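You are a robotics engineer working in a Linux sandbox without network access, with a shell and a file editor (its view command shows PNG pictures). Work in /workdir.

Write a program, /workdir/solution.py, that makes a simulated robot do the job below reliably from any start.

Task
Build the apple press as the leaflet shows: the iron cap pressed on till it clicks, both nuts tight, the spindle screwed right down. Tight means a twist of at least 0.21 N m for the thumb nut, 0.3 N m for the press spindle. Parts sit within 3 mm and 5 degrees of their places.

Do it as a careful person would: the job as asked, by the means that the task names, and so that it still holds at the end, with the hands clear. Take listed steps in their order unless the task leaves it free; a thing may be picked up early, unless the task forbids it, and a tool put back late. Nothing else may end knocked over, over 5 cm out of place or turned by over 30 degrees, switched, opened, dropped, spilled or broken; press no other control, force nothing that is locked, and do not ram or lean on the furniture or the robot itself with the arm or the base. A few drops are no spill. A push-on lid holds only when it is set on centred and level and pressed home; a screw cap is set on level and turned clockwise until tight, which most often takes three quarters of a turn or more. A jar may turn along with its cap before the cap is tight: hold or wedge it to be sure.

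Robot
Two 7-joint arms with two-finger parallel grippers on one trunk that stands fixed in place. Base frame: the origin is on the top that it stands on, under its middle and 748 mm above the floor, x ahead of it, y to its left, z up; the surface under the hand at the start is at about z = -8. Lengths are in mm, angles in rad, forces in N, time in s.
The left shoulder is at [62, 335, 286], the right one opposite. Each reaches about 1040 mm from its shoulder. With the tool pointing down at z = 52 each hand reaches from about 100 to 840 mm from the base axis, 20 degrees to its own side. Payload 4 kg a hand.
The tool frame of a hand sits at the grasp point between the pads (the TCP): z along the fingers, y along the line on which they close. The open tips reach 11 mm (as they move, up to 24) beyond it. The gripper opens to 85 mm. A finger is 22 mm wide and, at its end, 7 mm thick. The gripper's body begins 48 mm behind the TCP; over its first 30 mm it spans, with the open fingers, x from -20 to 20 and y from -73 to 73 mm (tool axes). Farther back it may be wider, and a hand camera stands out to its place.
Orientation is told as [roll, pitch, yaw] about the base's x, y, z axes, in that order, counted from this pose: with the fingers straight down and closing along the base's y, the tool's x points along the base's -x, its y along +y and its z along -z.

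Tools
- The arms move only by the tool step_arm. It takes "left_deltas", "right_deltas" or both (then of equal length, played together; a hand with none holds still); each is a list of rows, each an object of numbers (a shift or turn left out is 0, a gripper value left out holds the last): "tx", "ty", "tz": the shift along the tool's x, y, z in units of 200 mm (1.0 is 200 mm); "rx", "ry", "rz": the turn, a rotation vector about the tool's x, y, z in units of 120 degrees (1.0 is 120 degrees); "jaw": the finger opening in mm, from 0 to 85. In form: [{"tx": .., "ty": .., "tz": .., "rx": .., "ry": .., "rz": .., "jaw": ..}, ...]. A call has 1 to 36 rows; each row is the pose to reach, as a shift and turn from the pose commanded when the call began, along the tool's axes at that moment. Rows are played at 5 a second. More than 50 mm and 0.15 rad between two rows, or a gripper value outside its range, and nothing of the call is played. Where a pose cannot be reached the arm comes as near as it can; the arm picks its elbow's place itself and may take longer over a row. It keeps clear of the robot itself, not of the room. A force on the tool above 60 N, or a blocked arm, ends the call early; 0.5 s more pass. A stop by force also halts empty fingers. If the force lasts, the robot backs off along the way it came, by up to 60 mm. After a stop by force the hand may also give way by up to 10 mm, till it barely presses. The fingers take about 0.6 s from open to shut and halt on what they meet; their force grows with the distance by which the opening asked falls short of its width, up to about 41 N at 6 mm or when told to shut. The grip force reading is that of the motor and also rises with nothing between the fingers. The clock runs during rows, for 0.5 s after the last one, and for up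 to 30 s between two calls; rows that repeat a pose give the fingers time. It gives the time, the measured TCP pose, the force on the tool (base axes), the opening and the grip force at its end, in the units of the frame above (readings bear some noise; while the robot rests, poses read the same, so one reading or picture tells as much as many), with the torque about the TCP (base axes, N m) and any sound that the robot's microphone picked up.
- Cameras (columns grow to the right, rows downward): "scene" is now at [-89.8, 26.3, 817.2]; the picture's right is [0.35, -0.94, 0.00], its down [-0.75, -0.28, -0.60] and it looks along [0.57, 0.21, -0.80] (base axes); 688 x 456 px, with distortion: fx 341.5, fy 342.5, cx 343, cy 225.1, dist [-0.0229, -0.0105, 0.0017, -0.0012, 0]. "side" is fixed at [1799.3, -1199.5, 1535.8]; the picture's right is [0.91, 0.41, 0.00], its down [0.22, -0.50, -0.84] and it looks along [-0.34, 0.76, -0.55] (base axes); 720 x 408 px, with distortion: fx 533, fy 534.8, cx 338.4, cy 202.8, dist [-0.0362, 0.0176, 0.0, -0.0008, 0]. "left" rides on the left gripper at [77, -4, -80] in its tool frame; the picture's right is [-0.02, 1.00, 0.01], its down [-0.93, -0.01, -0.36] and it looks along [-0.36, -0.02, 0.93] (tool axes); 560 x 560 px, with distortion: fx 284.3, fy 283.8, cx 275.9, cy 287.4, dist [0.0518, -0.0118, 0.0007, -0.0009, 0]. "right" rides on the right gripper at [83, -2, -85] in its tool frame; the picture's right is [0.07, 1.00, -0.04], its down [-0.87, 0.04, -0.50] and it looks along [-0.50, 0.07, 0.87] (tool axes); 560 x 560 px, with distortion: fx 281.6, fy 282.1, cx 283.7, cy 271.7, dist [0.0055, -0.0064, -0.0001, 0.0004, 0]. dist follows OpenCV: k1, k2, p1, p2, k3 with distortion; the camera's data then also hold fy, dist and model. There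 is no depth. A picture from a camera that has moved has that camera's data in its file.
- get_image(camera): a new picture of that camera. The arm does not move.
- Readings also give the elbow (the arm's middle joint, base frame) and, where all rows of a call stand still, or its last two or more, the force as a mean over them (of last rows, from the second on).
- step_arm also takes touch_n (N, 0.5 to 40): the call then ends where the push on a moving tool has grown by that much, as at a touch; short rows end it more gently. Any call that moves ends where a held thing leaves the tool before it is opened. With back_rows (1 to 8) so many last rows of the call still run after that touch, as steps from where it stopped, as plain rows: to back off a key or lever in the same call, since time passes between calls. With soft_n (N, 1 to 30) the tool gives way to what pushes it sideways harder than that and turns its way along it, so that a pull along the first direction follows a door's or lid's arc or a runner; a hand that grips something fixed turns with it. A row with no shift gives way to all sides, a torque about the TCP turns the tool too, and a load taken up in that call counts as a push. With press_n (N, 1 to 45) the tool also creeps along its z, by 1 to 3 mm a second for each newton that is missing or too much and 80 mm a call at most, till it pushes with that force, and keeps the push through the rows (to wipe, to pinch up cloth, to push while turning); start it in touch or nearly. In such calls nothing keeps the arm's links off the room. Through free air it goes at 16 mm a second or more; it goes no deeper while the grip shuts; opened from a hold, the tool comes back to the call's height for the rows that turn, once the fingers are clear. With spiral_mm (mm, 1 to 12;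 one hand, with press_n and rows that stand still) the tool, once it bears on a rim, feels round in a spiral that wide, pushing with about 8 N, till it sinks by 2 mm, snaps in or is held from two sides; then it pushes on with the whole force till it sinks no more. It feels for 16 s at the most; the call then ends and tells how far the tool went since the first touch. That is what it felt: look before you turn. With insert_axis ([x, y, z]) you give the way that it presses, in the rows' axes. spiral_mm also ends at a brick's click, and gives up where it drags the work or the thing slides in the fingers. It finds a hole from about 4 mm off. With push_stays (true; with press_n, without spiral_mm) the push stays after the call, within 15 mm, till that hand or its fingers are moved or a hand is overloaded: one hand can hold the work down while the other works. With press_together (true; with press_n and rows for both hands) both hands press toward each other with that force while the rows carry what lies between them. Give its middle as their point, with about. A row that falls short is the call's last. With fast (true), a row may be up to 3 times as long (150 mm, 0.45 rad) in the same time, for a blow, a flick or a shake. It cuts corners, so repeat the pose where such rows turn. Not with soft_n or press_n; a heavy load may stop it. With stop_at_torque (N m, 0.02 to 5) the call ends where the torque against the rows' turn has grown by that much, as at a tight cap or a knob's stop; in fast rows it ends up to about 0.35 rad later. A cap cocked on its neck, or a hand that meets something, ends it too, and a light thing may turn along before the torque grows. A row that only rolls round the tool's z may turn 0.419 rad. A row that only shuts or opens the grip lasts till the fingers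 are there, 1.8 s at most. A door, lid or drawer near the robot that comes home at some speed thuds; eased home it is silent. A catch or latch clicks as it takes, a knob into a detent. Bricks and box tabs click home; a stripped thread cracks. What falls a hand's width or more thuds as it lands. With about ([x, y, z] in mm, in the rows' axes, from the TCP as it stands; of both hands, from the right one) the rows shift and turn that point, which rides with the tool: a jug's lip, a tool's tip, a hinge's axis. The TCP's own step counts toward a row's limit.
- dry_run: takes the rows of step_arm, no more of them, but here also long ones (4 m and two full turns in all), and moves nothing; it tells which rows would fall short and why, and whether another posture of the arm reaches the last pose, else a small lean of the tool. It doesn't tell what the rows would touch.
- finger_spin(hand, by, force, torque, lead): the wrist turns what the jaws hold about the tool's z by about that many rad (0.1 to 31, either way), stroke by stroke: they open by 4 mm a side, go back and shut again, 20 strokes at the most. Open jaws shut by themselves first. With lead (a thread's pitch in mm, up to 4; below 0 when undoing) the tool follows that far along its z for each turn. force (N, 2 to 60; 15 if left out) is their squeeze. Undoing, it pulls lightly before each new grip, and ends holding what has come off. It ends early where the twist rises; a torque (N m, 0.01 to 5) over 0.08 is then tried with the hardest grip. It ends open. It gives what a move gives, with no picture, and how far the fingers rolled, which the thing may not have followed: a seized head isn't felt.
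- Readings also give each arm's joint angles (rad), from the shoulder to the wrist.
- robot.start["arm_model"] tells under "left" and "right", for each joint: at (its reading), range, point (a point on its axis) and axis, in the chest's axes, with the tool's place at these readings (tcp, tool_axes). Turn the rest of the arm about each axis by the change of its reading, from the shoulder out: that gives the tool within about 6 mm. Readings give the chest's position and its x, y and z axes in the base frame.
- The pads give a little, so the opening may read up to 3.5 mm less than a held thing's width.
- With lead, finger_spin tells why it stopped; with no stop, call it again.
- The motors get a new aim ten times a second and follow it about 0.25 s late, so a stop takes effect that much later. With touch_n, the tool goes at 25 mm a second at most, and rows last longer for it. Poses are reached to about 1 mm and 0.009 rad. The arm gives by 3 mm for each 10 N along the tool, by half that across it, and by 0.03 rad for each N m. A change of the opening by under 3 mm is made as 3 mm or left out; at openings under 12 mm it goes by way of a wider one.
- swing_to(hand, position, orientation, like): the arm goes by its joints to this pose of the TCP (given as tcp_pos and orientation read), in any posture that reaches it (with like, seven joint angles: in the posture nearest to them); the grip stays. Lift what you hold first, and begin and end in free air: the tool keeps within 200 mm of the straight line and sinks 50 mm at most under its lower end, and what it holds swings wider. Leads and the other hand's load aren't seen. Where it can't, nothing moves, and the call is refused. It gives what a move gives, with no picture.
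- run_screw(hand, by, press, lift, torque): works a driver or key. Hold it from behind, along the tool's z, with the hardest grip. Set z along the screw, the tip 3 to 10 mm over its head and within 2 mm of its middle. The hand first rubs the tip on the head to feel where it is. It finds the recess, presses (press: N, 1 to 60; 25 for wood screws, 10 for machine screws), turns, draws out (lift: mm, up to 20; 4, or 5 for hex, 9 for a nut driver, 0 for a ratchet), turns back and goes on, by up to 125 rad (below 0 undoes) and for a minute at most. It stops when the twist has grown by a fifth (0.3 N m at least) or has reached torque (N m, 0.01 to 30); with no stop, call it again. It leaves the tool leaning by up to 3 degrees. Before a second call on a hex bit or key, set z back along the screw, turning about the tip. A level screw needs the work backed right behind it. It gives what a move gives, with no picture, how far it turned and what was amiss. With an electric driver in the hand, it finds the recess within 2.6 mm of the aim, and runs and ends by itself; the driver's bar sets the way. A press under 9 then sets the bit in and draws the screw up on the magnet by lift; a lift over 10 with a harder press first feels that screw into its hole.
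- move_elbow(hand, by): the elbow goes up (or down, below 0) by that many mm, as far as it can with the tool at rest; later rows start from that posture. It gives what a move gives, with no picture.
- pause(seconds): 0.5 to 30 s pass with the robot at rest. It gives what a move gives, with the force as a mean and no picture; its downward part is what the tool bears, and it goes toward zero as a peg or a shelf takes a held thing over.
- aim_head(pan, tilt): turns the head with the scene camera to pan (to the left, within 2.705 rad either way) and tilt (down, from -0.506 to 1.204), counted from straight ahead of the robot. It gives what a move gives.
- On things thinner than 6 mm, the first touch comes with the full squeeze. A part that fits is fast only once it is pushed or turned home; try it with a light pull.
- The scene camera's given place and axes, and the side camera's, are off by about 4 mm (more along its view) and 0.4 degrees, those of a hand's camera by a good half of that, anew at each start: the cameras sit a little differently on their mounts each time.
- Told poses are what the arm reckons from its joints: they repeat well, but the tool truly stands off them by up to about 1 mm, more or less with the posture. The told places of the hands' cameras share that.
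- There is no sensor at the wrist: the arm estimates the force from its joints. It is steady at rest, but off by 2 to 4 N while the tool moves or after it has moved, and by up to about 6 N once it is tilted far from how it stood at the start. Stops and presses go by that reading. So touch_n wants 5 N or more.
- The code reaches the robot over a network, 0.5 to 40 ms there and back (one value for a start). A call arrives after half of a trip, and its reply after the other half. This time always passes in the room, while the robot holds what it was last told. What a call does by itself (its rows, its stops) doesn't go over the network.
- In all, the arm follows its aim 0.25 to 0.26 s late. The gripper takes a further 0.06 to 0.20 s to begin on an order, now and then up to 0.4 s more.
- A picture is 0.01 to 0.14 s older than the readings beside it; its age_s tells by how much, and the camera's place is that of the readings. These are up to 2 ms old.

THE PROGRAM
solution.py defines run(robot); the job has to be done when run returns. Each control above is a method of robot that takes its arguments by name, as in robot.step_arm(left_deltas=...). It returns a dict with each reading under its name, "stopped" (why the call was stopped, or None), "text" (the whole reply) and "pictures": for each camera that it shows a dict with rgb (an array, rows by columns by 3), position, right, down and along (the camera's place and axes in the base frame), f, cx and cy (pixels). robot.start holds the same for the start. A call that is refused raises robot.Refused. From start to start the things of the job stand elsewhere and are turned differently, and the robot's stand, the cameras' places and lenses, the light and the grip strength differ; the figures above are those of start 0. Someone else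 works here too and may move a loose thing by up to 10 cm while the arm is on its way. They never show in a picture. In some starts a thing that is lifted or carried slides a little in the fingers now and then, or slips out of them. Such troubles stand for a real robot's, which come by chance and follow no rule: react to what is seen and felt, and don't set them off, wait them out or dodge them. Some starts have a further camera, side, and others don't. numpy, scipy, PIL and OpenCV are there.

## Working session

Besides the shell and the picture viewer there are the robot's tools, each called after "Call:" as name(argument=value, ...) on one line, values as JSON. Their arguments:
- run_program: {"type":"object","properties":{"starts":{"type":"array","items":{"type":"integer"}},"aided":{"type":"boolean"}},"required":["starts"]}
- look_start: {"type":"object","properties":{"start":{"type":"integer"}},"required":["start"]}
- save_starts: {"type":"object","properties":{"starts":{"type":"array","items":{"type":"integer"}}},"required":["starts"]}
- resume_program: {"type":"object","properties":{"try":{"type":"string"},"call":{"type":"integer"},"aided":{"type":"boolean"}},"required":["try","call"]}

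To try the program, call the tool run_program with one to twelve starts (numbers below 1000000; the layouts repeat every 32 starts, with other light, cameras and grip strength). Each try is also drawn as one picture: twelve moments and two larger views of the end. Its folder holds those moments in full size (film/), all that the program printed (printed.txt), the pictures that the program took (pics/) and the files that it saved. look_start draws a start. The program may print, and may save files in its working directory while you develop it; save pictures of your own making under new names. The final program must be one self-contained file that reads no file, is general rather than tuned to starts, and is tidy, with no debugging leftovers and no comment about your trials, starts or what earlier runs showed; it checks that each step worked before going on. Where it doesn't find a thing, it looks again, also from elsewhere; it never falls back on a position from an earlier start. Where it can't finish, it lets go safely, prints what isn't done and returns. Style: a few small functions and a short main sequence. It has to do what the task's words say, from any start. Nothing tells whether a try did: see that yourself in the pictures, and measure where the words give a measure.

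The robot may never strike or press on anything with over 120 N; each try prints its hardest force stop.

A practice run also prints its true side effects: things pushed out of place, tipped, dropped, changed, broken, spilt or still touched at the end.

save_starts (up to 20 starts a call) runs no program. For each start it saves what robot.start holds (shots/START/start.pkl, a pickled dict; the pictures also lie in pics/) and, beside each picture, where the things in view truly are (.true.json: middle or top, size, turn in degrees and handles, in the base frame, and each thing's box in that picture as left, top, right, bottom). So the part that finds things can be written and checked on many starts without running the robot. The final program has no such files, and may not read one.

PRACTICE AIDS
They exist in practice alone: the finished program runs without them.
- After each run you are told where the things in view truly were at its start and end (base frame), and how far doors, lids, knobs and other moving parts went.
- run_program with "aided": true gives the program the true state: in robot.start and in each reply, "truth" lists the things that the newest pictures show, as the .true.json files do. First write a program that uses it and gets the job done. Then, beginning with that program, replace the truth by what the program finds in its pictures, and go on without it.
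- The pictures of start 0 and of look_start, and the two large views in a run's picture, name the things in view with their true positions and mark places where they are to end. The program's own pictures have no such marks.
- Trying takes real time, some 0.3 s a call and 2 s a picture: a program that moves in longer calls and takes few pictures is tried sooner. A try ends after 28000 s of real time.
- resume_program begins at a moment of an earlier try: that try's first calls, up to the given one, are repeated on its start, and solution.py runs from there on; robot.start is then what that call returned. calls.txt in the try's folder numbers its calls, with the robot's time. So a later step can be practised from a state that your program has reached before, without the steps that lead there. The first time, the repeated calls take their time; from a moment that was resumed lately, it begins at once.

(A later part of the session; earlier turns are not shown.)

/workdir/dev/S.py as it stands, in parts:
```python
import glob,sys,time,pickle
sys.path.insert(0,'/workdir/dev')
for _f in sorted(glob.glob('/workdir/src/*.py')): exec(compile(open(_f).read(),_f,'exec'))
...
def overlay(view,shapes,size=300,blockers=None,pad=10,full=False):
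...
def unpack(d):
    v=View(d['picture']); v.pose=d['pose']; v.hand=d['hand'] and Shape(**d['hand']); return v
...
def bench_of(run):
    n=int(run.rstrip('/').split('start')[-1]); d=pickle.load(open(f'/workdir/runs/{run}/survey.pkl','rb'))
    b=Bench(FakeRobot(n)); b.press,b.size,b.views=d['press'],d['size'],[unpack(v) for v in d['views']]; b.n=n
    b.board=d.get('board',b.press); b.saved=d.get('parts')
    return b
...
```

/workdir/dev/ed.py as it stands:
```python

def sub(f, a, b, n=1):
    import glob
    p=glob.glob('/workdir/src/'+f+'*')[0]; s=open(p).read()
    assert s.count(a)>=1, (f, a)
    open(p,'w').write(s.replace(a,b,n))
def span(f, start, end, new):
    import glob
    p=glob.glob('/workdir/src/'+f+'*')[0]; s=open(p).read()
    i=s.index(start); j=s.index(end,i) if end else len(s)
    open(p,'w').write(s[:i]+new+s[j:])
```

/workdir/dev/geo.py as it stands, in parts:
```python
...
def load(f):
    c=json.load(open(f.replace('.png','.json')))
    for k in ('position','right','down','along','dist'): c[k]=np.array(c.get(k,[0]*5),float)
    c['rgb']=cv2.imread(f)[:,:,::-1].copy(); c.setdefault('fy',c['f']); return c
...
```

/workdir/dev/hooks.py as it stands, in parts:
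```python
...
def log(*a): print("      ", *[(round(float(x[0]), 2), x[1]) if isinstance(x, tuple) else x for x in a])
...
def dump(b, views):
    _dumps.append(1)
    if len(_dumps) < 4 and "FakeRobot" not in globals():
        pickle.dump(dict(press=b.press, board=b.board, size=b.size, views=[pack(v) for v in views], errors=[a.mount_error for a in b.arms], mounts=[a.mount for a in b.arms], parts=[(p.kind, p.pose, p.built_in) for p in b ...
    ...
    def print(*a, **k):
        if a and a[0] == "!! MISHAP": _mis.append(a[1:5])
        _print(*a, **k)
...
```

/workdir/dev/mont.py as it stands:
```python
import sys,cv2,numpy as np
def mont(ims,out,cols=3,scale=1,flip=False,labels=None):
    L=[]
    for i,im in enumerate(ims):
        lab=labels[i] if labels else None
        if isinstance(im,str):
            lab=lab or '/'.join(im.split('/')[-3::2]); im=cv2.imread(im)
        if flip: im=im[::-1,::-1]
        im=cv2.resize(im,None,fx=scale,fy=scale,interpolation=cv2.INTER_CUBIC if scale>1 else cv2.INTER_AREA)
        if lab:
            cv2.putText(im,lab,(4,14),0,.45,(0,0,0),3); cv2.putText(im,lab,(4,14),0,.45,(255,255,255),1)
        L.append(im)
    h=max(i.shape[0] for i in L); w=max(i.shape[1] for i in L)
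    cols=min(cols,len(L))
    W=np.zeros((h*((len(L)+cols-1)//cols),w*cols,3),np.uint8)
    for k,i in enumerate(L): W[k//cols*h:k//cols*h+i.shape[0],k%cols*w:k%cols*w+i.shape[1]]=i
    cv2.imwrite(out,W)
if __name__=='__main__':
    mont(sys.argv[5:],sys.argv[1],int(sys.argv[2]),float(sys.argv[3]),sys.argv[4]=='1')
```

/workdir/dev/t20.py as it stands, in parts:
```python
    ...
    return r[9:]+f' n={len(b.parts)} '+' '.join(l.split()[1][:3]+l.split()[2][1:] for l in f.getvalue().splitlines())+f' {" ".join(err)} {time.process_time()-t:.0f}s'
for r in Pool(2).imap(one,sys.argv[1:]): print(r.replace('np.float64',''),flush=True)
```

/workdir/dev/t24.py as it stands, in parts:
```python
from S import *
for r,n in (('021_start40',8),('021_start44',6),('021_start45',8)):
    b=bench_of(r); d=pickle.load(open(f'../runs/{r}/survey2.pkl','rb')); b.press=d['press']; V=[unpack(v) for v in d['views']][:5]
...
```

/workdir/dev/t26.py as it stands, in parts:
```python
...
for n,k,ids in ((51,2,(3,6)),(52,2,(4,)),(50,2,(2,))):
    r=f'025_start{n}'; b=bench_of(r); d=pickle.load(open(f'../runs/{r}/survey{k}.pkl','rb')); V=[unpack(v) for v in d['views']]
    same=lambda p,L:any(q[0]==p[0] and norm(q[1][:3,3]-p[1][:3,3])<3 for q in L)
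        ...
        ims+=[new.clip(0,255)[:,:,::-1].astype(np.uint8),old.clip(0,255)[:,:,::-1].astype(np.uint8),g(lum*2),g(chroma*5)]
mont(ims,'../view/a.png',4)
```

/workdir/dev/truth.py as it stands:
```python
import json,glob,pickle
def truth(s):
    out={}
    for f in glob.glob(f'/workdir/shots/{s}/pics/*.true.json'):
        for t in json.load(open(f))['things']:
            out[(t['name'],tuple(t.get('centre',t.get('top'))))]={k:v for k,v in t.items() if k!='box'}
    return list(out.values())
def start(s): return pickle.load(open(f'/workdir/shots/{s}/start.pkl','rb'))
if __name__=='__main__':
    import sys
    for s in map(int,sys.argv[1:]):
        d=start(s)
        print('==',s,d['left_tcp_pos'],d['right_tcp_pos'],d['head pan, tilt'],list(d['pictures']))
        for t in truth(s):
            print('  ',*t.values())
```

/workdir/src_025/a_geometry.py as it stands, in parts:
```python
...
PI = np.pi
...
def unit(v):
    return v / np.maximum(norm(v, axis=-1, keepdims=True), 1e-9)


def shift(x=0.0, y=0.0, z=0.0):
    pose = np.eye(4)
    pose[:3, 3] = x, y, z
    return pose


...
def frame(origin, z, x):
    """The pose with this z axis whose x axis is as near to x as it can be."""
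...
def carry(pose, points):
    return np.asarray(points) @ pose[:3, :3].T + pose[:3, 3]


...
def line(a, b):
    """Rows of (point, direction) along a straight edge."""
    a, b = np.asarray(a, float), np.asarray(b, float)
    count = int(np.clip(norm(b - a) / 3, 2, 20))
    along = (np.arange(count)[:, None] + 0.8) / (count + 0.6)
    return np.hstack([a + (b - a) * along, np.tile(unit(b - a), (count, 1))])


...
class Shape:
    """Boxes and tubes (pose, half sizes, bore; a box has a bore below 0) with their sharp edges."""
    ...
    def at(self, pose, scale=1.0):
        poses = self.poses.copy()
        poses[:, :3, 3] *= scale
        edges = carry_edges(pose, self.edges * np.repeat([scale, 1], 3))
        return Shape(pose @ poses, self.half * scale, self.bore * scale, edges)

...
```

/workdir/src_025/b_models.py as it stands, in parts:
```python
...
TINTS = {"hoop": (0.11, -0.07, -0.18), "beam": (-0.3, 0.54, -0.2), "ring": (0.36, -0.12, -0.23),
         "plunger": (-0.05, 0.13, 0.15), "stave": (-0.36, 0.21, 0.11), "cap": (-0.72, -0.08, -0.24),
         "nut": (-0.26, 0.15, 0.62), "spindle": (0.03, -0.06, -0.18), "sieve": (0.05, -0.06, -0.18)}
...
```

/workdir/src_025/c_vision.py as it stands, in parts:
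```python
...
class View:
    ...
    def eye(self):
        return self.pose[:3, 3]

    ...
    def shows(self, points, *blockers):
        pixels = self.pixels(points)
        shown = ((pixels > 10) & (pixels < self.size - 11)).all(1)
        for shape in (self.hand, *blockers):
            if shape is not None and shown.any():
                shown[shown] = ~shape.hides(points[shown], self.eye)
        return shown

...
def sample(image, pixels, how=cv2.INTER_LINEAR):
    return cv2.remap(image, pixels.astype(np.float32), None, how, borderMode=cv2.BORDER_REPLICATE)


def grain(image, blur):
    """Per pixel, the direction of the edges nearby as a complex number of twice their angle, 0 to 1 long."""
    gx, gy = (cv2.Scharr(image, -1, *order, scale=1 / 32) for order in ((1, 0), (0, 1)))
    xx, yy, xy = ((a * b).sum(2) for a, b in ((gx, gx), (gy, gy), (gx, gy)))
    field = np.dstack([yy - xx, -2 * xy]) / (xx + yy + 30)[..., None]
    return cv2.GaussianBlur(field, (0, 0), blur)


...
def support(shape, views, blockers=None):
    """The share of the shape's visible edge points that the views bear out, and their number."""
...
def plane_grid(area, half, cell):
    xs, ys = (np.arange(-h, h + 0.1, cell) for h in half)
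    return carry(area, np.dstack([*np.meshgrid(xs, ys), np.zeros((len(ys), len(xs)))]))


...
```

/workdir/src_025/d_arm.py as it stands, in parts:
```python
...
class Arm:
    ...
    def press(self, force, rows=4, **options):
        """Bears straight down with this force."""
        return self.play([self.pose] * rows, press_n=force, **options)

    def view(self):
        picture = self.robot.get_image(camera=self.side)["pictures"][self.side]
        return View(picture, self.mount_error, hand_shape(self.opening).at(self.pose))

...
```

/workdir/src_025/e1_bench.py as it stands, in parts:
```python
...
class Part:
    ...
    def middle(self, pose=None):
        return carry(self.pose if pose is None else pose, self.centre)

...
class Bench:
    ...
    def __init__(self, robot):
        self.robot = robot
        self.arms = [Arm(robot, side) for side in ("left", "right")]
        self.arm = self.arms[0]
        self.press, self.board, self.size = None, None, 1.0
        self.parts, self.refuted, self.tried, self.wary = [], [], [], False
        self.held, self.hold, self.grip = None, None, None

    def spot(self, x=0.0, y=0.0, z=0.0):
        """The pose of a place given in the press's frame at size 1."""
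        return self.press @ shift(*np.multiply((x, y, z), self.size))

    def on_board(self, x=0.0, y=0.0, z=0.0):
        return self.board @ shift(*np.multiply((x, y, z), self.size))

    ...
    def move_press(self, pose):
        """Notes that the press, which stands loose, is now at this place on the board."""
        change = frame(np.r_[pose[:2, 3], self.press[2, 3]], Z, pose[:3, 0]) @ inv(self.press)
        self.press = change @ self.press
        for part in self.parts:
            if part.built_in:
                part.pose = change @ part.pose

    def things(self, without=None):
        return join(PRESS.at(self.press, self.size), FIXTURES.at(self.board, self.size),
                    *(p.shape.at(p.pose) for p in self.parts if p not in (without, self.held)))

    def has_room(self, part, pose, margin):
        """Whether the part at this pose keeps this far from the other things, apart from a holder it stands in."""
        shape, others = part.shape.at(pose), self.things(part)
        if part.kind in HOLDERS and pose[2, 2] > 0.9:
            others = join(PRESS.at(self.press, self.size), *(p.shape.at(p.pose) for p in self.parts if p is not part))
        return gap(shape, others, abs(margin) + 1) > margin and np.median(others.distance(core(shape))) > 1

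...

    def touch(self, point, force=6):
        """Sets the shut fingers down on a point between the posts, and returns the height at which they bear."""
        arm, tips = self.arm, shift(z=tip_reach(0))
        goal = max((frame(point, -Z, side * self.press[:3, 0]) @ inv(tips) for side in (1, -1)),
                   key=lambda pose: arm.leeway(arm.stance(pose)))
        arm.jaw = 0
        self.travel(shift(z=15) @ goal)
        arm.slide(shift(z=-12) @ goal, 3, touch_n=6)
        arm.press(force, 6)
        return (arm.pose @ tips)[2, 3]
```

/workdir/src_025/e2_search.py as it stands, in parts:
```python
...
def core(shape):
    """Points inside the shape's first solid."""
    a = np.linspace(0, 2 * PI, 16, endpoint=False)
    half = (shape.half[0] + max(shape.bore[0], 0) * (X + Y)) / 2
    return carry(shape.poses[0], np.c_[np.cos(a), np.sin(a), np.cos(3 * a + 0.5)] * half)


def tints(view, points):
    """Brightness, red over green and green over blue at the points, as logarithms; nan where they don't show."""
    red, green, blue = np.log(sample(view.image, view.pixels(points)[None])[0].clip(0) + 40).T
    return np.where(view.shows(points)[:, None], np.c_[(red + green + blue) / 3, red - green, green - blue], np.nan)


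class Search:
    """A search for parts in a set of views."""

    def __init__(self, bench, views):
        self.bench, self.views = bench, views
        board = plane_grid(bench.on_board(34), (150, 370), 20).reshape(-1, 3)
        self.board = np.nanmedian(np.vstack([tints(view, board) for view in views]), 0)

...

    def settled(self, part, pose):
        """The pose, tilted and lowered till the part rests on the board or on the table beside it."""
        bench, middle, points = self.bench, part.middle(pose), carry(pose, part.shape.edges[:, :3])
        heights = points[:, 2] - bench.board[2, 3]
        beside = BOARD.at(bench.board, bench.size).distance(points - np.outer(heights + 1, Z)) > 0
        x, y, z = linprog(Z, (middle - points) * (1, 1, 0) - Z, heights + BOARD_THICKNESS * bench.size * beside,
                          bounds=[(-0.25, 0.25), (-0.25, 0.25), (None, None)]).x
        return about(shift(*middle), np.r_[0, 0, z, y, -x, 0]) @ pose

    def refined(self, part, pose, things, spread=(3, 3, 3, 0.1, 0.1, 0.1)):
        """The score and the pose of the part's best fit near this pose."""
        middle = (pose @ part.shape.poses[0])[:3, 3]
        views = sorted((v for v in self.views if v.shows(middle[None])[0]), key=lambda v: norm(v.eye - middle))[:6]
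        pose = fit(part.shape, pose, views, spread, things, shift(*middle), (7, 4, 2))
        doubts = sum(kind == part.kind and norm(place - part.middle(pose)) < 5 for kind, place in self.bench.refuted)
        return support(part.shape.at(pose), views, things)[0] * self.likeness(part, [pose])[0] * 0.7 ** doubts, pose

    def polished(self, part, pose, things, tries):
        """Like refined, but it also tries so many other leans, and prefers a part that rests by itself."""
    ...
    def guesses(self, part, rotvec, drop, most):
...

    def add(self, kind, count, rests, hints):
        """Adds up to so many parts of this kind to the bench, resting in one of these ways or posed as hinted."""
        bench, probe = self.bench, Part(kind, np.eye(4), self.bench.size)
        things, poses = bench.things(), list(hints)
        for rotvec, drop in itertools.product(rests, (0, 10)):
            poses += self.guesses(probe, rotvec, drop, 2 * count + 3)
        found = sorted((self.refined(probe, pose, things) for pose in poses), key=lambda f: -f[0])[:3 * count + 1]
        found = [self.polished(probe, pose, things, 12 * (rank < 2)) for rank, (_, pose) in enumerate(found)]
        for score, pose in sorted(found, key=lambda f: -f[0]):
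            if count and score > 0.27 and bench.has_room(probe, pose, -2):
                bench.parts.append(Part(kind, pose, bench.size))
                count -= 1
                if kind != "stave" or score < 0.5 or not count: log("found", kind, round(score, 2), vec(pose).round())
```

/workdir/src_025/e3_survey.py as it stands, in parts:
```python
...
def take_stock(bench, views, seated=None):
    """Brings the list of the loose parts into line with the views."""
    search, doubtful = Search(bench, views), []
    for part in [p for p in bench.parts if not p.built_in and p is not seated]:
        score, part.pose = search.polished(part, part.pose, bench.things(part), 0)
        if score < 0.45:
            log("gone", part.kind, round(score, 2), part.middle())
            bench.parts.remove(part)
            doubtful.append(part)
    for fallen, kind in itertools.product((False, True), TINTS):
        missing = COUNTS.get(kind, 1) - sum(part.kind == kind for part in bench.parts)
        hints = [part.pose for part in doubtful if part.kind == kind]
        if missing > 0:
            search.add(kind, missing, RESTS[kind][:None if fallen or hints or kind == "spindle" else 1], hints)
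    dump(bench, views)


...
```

View /workdir/view/a.png

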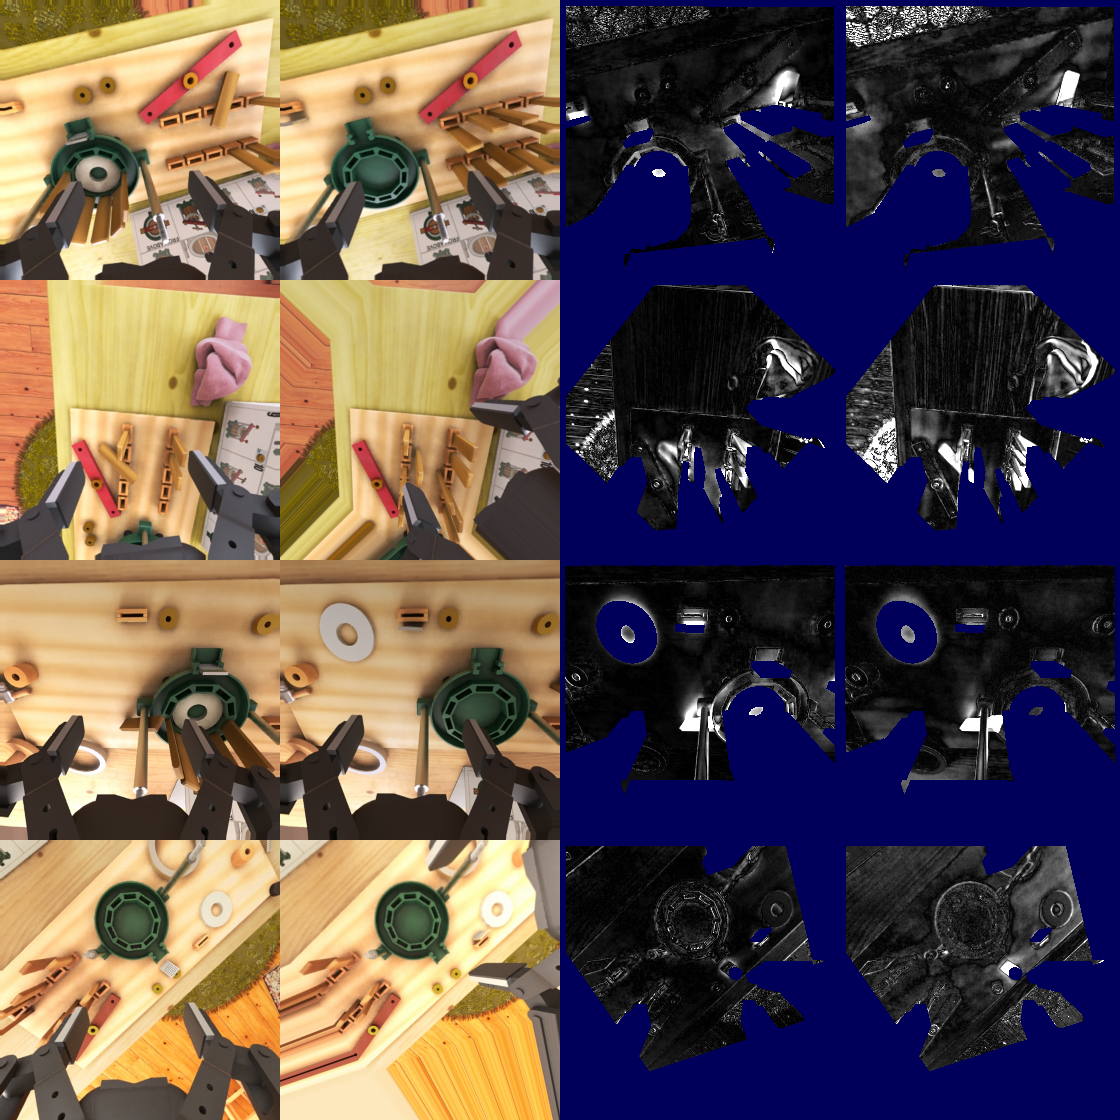

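```bash
cd /workdir && cat > src/e2b_fallen.py <<'EOF'
# ---------------------------------------------------------------- finding what has fallen

def moved(shape, other):
    """The solids of the shape that the other lacks, a little swollen."""
    gone = norm(shape.poses[:, None, :3, 3] - other.poses[:, :3, 3], axis=2).min(1) > 2.5
    return Shape(shape.poses[gone], shape.half[gone] + 3, shape.bore[gone] * 0.8, ())


class Change:
    """What a view shows that the first survey did not, apart from the things that are known to have moved."""

    def __init__(self, bench, view):
        earlier = min(bench.first_views, key=lambda v: norm(v.eye - view.eye) + 10 * any(v.focal != view.focal))
        pixels = np.dstack(np.meshgrid(*(np.arange(0, n, 2) for n in view.size)))
        rays = np.insert((pixels - view.centre) / view.focal, 2, 1, axis=2) @ view.pose[:3, :3].T
        ground = view.eye + rays * (view.eye[2] - bench.board[2, 3]) / np.maximum(-rays[..., 2:], 0.1)
        then, now, points = bench.first_things, bench.things(), ground.reshape(-1, 3)
        known = view.shows(points, moved(now, then)) & earlier.shows(points, moved(then, now))
        known = known.reshape(ground.shape[:2])
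        new, old = (np.log(sample(v.image, v.pixels(ground)).clip(0) + 20) for v in (view, earlier))
        ratio = new - old - np.median((new - old)[known], 0)
        size = norm(ratio - 0.8 * ratio.mean(2, keepdims=True), axis=2)
        self.view, self.map = view, np.float32(np.dstack([known * (size / 0.1 - 0.5).clip(0, 1), known]))
        self.distances = self.edge_distances((size > 0.07) | ~known)

    def edge_distances(self, mask):
        """For each of eight directions, how far each pixel is from an edge near the mask that runs that way."""
        image = self.view.image
        mask = cv2.resize(cv2.dilate(np.uint8(mask), None), image.shape[1::-1])
        edges = cv2.Canny(np.uint8(image.clip(0, 255)), 15, 30, L2gradient=True) * mask > 0
        ways = unit(grain(image, 0.7))
        return np.array([cv2.distanceTransform(np.uint8(~edges | (ways @ (np.cos(a), np.sin(a)) < 0.75)),
                                               cv2.DIST_L2, 3) for a in np.arange(8) * PI / 4])

    def nearness(self, points, directions, reach):
        """For points on edges, how near a new edge of their direction runs, from 0 to 1."""
        pixels = self.view.pixels(points)
        ahead = self.view.pixels(points + directions) - pixels
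        way = np.rint(np.arctan2(ahead[..., 1], ahead[..., 0]) * 8 / PI).astype(int) % 8
        pixels = np.rint(pixels.clip(0, self.view.size - 1)).astype(int)
        return np.exp(-self.distances[way, pixels[..., 1], pixels[..., 0]] / reach)


def novelty(changes, points):
    """For a grid of points, how well the views agree that something has come there, from 0 to 1."""
    total = sum(sample(change.map, change.view.pixels(points) / 2) for change in changes)
    return (total[..., 0] + 0.3) / (total[..., 1] + 1.5)


def changed_spots(bench, changes, count):
    """The places that have changed the most."""
    layers = [plane_grid(bench.on_board(34, 0, height), (290, 560), 4) for height in np.arange(-7, 210, 10)]
    scores = np.ravel([cv2.blur(novelty(changes, layer), (3, 3)) for layer in layers])
    points, spots = np.reshape(layers, (-1, 3)), []
    scores *= (points[:, 2] < 70) | (norm(points[:, :2] - bench.press[:2, 3], axis=1) < 110)
    for _ in range(count):
        spots.append(points[scores.argmax()])
        log("spot", spots[-1], round(scores.max(), 2))
        scores[norm(points - spots[-1], axis=1) < 45] = 0
    return spots


def outline_samples(shape, rng):
    """Some of the shape's edges and of its tubes' flanks, as rows of point, direction and radius."""
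    rows = [np.insert(shape.edges, 6, 0, axis=1)]
    for pose, half in zip(shape.poses[shape.bore >= 0], shape.half[shape.bore >= 0]):
        axis = line(*carry(pose, [-half * Z, half * Z]))
        rows += [np.insert(axis, 6, radius, axis=1) for radius in (half[0], -half[0])] * 2
    return rng.permutation(np.vstack(rows))[:60]


def tumbled_poses(part, changes, spot, count):
    """Poses of any attitude round the spot in which the part suits the new edges: the survivors of a random search."""
    rng = np.random.default_rng(0)
    changes = sorted((c for c in changes if c.view.shows(spot[None])[0]), key=lambda c: norm(c.view.eye - spot))[:6]
    arms, directions, radii = np.split(outline_samples(part.shape.at(shift(*-part.centre)), rng), [3, 6], axis=1)

    def score(turns, middles):
        points, ways = arms @ turns + middles[:, None], directions @ turns
        flanks = [points + radii * unit(np.cross(ways, points - change.view.eye)) for change in changes]
        nearness = sum(change.nearness(flank, ways, 3) for change, flank in zip(changes, flanks))
        return (nearness * (0.5 + novelty(changes, points))).mean(1)

    turns = Rotation.random(3000, rng).as_matrix()
    middles = spot - (rng.choice(arms, (3000, 1)) @ turns)[:, 0] * rng.random((3000, 1)) + rng.normal(0, 4, (3000, 3))
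    scores = score(turns, middles)
    for _ in range(130):
        kept = np.argsort(-scores)[:max(int(0.93 * len(scores)), 60)]
        turns, middles, scores = turns[kept], middles[kept], scores[kept]
        steps = rng.normal(0, 1, (len(kept), 6)) * rng.choice((0.3, 1, 3, 7), (len(kept), 1))
        spins = steps[:, 3:] / np.sqrt((arms ** 2).sum(1).mean() - (arms ** 2).mean(0))
        trial = Rotation.from_rotvec(spins).as_matrix() @ turns, middles + steps[:, :3]
        gains = score(*trial) - scores
        turns[gains > 0], middles[gains > 0] = trial[0][gains > 0], trial[1][gains > 0]
        scores += gains.clip(0)
    poses = [frame(middles[k], turns[k, 2], turns[k, 0]) @ shift(*-part.centre) for k in np.argsort(-scores)]
    return [poses[k] for k in np.geomspace(1, len(poses), count).astype(int) - 1]


EOF
cat > dev/t27.py <<'EOF'
from S import *
C=[('025_start50',2,'sieve',(579,55,14)),('025_start50',2,'nut',(608,100,10)),('025_start51',2,'stave',(722,-195,27)),('025_start51',3,'stave',(722,-195,27)),('025_start52',2,'stave',(497,330,42)),('025_start52',3,'stave',(497,330,42)),('025_start54',2,'stave',(594,-60,10)),('025_start56',2,'stave',None),('021_start44',2,'stave',None)]
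ims=[]
for r,k,kind,c in C:
    b=bench_of(r); d=pickle.load(open(f'../runs/{r}/survey{k}.pkl','rb')); V=[unpack(v) for v in d['views']]
    b.parts=[Part(p[0],p[1],b.size) for p in b.saved]; b.first_views,b.first_things=b.views,b.things()
    b.press=d['press']; b.parts=[Part(p[0],p[1],b.size) for p in d['parts'] if p[1][2,2]>0.9 or p[0]=='spindle']
    if c is None: c=[Part(p[0],p[1],b.size).middle() for p in d['parts'] if p[0]==kind and p[1][2,2]<0.9]; c=c[0] if c else None
    if c is None: print(r,'upright'); continue
    t=time.time(); ch=[Change(b,v) for v in V[:5]]; t1=time.time(); spots=changed_spots(b,ch,3); t2=time.time()
    p=Part(kind,np.eye(4),b.size); S=Search(b,V); res=[]
    for s in spots:
        F=[S.refined(p,q,b.things()) for q in tumbled_poses(p,ch,s,8)]; f=max(F,key=lambda f:f[0]); res.append(f)
        print('   ',np.round([f[0] for f in F],2),p.middle(f[1]).round())
    f=S.polished(p,max(res,key=lambda f:f[0])[1],b.things(),12)
    print(r,k,kind,round(f[0],2),'err',(p.middle(f[1])-c).round(1),'t',round(t1-t),round(t2-t1),round(time.time()-t2))
    W=sorted((v for v in V if v.shows(np.array([c],float))[0]),key=lambda v:norm(v.eye-c))[:2]
    ims+=[overlay(v,[p.shape.at(f[1])],220,b.things(),pad=20) for v in W]
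mont(ims,'../view/a.png',6)
EOF
cd dev && python3 t27.py
```

```text
       spot [592.81  71.58   7.17] 0.82
       spot [529.02 159.54  25.69] 0.62
       spot [593.35  82.88  53.46] 0.53
    [0.7  0.7  0.37 0.35 0.37 0.46 0.38 0.29] [595.  83.  16.]
    [0.16 0.16 0.15 0.13 0.17 0.12 0.16 0.13] [516. 163.  29.]
    [0.7  0.7  0.41 0.27 0.28 0.29 0.3  0.23] [595.  83.  16.]
025_start50 2 sieve 0.7 err [16.3 27.8  1.8] t 2 0 7
       spot [592.81  71.58   7.17] 0.82
       spot [529.02 159.54  25.69] 0.62
       spot [593.35  82.88  53.46] 0.53
    [0.05 0.05 0.04 0.05 0.04 0.04 0.04 0.04] [591.  74.   8.]
    [0.16 0.16 0.13 0.17 0.19 0.18 0.13 0.13] [523. 160.  20.]
    [0.04 0.04 0.04 0.04 0.04 0.04 0.04 0.04] [596.  80.  19.]
025_start50 2 nut 0.18 err [-81.1  56.2   7.9] t 2 0 8
       spot [510.63  -9.71  34.6 ] 0.82
       spot [498.75 -14.08  84.31] 0.8
       spot [505.6  -54.69  34.6 ] 0.78
    [0.04 0.04 0.11 0.05 0.07 0.06 0.05 0.04] [483. -25.  20.]
    [0.06 0.06 0.04 0.03 0.04 0.13 0.04 0.05] [464.  -2.  47.]
    [0.15 0.15 0.13 0.08 0.13 0.06 0.06 0.06] [474. -23.  15.]
025_start51 2 stave 0.19 err [-246.4  171.8  -11.9] t 4 0 8
       spot [511.88   1.53  44.54] 0.82
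       spot [514.38  -1.59  94.26] 0.77
       spot [498.94 242.05  14.71] 0.73
    [0.1  0.1  0.04 0.13 0.05 0.04 0.05 0.06] [491.   4.   3.]
    [0.04 0.04 0.06 0.06 0.07 0.07 0.06 0.05] [497.  -4. 105.]
    [0.06 0.06 0.07 0.1  0.06 0.07 0.07 0.08] [536. 293.   1.]
025_start51 3 stave 0.36 err [-228.1  191.3  -26.3] t 4 0 7
       spot [536.79 224.62  32.35] 0.82
       spot [489.92 345.06  32.35] 0.79
       spot [521.5  300.76  60.75] 0.78
    [0.07 0.07 0.06 0.07 0.06 0.   0.07 0.09] [515. 235.  15.]
    [0.69 0.69 0.69 0.68 0.69 0.41 0.28 0.19] [498. 330.  42.]
    [0.69 0.69 0.68 0.69 0.37 0.32 0.12 0.06] [498. 330.  42.]
025_start52 2 stave 0.69 err [ 1.   0.1 -0.5] t 3 0 7
       spot [556.86 232.43  41.82] 0.77
       spot [489.99 353.06  13.42] 0.76
       spot [520.87 232.77  79.68] 0.74
    [0.08 0.08 0.12 0.06 0.06 0.04 0.07 0.03] [540. 213.   2.]
    [0.62 0.62 0.34 0.15 0.21 0.2  0.29 0.1 ] [498. 330.  41.]
    [0.06 0.06 0.04 0.04 0.06 0.06 0.05 0.07] [531. 262.  54.]
025_start52 3 stave 0.62 err [ 1.   0.3 -0.6] t 4 0 7
       spot [500.38  18.75  36.55] 0.82
       spot [582.82 -57.17   8.79] 0.78
       spot [494.72  18.72  82.81] 0.78
    [0.11 0.11 0.13 0.1  0.12 0.12 0.12 0.05] [480.   9.  28.]
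    [0.48 0.48 0.47 0.48 0.47 0.2  0.22 0.36] [594. -60.  10.]
    [0.07 0.07 0.05 0.06 0.07 0.07 0.06 0.06] [479.  22.  71.]
025_start54 2 stave 0.49 err [-0.8  0.2  0.3] t 4 0 8
025_start56 upright
021_start44 upright
```

```bash
cd /workdir && mv src/e2b_fallen.py src/e1b_fallen.py && cat > /tmp/e4.py <<'EOF'
import sys; sys.path.insert(0,'/workdir/dev')
from ed import *
span('e1b','def changed_spots(','def outline_samples(','''def changed_spots(bench, changes):
    """The places that have changed the most, on the table or up on the press."""
    layers = [plane_grid(bench.on_board(34, 0, height), (290, 560), 4) for height in np.arange(-7, 210, 10)]
    scores = np.ravel([cv2.blur(novelty(changes, layer), (3, 3)) for layer in layers])
    points = np.reshape(layers, (-1, 3))
    scores *= (points[:, 2] < 70) | (norm(points[:, :2] - bench.press[:2, 3], axis=1) < 110)
    best = np.argsort(-scores)[:20000]
    return points[best], scores[best]


''')
span('e2_','    def __init__(self, bench, views):','    def settled(','''    def __init__(self, bench, views, changes=()):
        self.bench, self.views, self.changes = bench, views, changes
        board = plane_grid(bench.on_board(34), (150, 370), 20).reshape(-1, 3)
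        self.board = np.nanmedian(np.vstack([tints(view, board) for view in views]), 0)

    def colour_match(self, kind, patches):
        """For each patch of points, how well its colour suits this kind of part, from 0 to 1."""
        seen = np.hstack([tints(view, np.vstack(patches)).reshape(len(patches), -1, 3) for view in self.views])
        off = np.ma.median(np.ma.masked_invalid(seen), 1).filled(99) - self.board - TINTS[kind]
        slack = np.abs(TINTS[kind]) * (0, 0.3, 0.4) + (0.6, 0.22, 0.28)
        return 1 / (1 + norm(off / slack, axis=1) ** 3)

    def likeness(self, part, poses):
        return self.colour_match(part.kind, [carry(pose, core(part.shape)) for pose in poses])

    def credit(self, part, score, pose):
        """The score, less a share if the first survey showed the same there without such a part."""
        seen = [sample(c.map, c.view.pixels(carry(pose, core(part.shape)))[None] / 2)[0] for c in self.changes]
        changed, known = np.reshape(seen, (-1, 2)).sum(0)
        return score * min(0.4 + (changed + 6) / (known + 10), 1)

''')
span('e2_','    def add(',None,'''    def fallen(self, part):
        """Poses in which the part may have come to lie, on or against other things, where the views have changed."""
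        points, scores = changed_spots(self.bench, self.changes)
        scores, poses = scores * self.colour_match(part.kind, points[:, None]) ** 0.5, []
        for _ in range(6):
            spot = points[scores.argmax()]
            if "VERBOSE" in globals(): log("spot", spot, round(scores.max(), 2))
            poses += tumbled_poses(part, self.changes, spot, 6)
            scores[norm(points - spot, axis=1) < 45] = 0
        return poses

    def add(self, kind, count, rests, hints):
        """Adds up to so many parts of this kind to the bench: resting in one of these ways, as hinted, or fallen."""
        bench, probe = self.bench, Part(kind, np.eye(4), self.bench.size)
        things, poses = bench.things(), hints + (self.fallen(probe) if self.changes else [])
        for rotvec, drop in itertools.product(rests, (0, 10)):
            poses += self.guesses(probe, rotvec, drop, 2 * count + 3)

        def ranked(found):
            return sorted((f for f in found if bench.has_room(probe, f[1], -3)), key=lambda f: -self.credit(probe, *f))

        found = ranked(self.refined(probe, pose, things) for pose in poses)[:3 * count + 1]
        for score, pose in ranked(self.polished(probe, f[1], things, 12 * (k < 2)) for k, f in enumerate(found)):
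            if count and score > 0.27 and bench.has_room(probe, pose, -3):
                bench.parts.append(Part(kind, pose, bench.size))
                count -= 1
                if kind != "stave" or score < 0.5 or not count: log("found", kind, round(score, 2), round(self.credit(probe, 1, pose), 2), probe.middle(pose).round(), pose[2, :3])


''')
span('e3','    search, doubtful = Search','    for part in','''    search, doubtful = Search(bench, views), []
''')
sub('e3','''    for fallen, kind in itertools.product((False, True), TINTS):
''','''    search.changes = [Change(bench, view) for view in views if bench.first_view_like(view)]
    for fallen, kind in itertools.product((False, True), TINTS):
''')
sub('e1b','''        earlier = min(bench.first_views, key=lambda v: norm(v.eye - view.eye) + 10 * any(v.focal != view.focal))
''','''        earlier = bench.first_view_like(view)
''')
sub('e1_','''    def touch(self''','''    def first_view_like(self, view):
        """The first survey's view from the same place, by the same camera if it can be."""
        near = [first for first in self.first_views if norm(first.eye - view.eye) < 25]
        return min(near, key=lambda first: any(first.focal != view.focal), default=None)

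    def touch(self''')
sub('e1_','''        self.held, self.hold''','''        self.first_views, self.first_things = [], None
        self.held, self.hold''')
EOF
python3 /tmp/e4.py; ls src; cat > dev/t27.py <<'EOF'
# offline take_stock on later surveys
from S import *
from multiprocessing import Pool
import io,contextlib
cv2.setNumThreads(1)
if '-v' in sys.argv: VERBOSE=sys.argv.remove('-v')
def later(r,k):
    b=bench_of(r); d=pickle.load(open(f'../runs/{r}/survey{k}.pkl','rb')); V=[unpack(v) for v in d['views']]
    b.parts=[Part(p[0],p[1],b.size) for p in b.saved]; b.first_views,b.first_things=b.views,b.things()
    b.press=d['press']; b.parts=[]
    for p in d['parts']:
        if p[1][2,2]>0.9 or p[0]=='spindle': b.parts.append(Part(p[0],p[1],b.size)); b.parts[-1].built_in=p[2]
    return b,V
def one(a):
    r,k=a.split(':'); b,V=later(r,k); f=io.StringIO(); t=time.process_time()
    with contextlib.redirect_stdout(f): take_stock(b,V)
    pickle.dump([(p.kind,p.pose,p.built_in) for p in b.parts],open(f'../runs/{r}/parts{k}.pkl','wb'))
    return f"{a} n={len(b.parts)} {time.process_time()-t:.0f}s\n"+f.getvalue()
if __name__=='__main__':
    for r in Pool(2).imap(one,sys.argv[1:]): print(r,end='',flush=True)
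EOF
cd dev && python3 t27.py -v 025_start50:2 025_start51:2 025_start51:3 025_start52:2 025_start54:3
```

```text
a_geometry.py
b_models.py
c_vision.py
d_arm.py
e1_bench.py
e1b_fallen.py
e2_search.py
e3_survey.py
f1_planning.py
f2_handling.py
g_main.py
025_start50:2 n=19 70s
       gone spindle 0.36 [255.98 321.81   4.49]
       found nut 0.47 0.99 [802. 140.  23.] [-0.39 -0.91 -0.11]
       found spindle 0.36 1.0 [256. 322.   4.] [-0.06  1.   -0.06]
       found sieve 0.7 1 [595.  83.  16.] [ 0.   -0.89 -0.45]
025_start51:2 n=19 69s
       gone spindle 0.28 [318.98 309.53  12.55]
       found stave 0.44 1 [ 723. -194.   26.] [-0.21 -0.93  0.32]
       found spindle 0.28 1.0 [319. 309.  13.] [-0.06  1.    0.08]
025_start51:3 n=19 102s
       gone spindle 0.31 [321.03 306.05  12.44]
       found spindle 0.31 1.0 [321. 306.  12.] [-0.06  1.    0.08]
       found stave 0.42 1.0 [1042. -249.   -6.] [-0.  1. -0.]
025_start52:2 n=19 63s
       gone spindle 0.44 [546.62 587.87  11.13]
       found stave 0.69 1 [498. 330.  42.] [0.82 0.01 0.58]
       found spindle 0.44 1.0 [547. 588.  11.] [-0.06  0.99  0.08]
025_start54:3 n=19 95s
       gone spindle 0.32 [278.56 315.94  16.  ]
       found stave 0.48 1 [593. -60.  10.] [ 0.  1. -0.]
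       found spindle 0.32 1.0 [279. 316.  16.] [-0.06  1.    0.08]
       found stave 0.48 1 [ 805. -179.   10.] [-0.  1.  0.]
```

```bash
cd /workdir/dev && cat > t28.py <<'EOF'
from t27 import *
ims=[]
for r,k,kind in (('025_start51',2,'stave'),('025_start50',2,'nut'),('025_start51',2,'spindle'),('025_start54',3,'spindle')):
    b,V=later(r,k); P=[p for p in pickle.load(open(f'../runs/{r}/parts{k}.pkl','rb')) if p[0]==kind and p[1][2,2]<0.9]
    p=Part(kind,P[0][1],b.size); b.parts=[q for q in b.parts if q.kind!='spindle']; c=p.middle(); S=Search(b,V)
    W=sorted((v for v in V if v.shows(c[None])[0]),key=lambda v:norm(v.eye-c))[:6]
    print(r,kind,'like',S.likeness(p,[p.pose]),np.nanmedian(np.vstack([tints(v,carry(p.pose,core(p.shape))) for v in V]),0)-S.board,[round(support(p.shape.at(p.pose),[v],b.things())[0],2) for v in W])
    ims+=[overlay(v,[p.shape.at(p.pose)],300,b.things(),pad=14) for v in (W*4)[:4]]
mont(ims,'../view/a.png',4)
EOF
python3 t28.py | sed 's/np.float64//g'
```

```text
025_start51 stave like [0.83] [-0.22  0.12  0.25] [(0.47), (0.64), (0.44), (0.43), (0.53), (0.57)]
025_start50 nut like [0.94] [-0.32  0.23  0.5 ] [(0.28), (0.64)]
025_start51 spindle like [0.97] [-0.13 -0.09 -0.22] [(0.35), (0.25), (0.25)]
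025_start54 spindle like [0.99] [ 0.09 -0.07 -0.23] [(0.31), (0.33), (0.31)]
```

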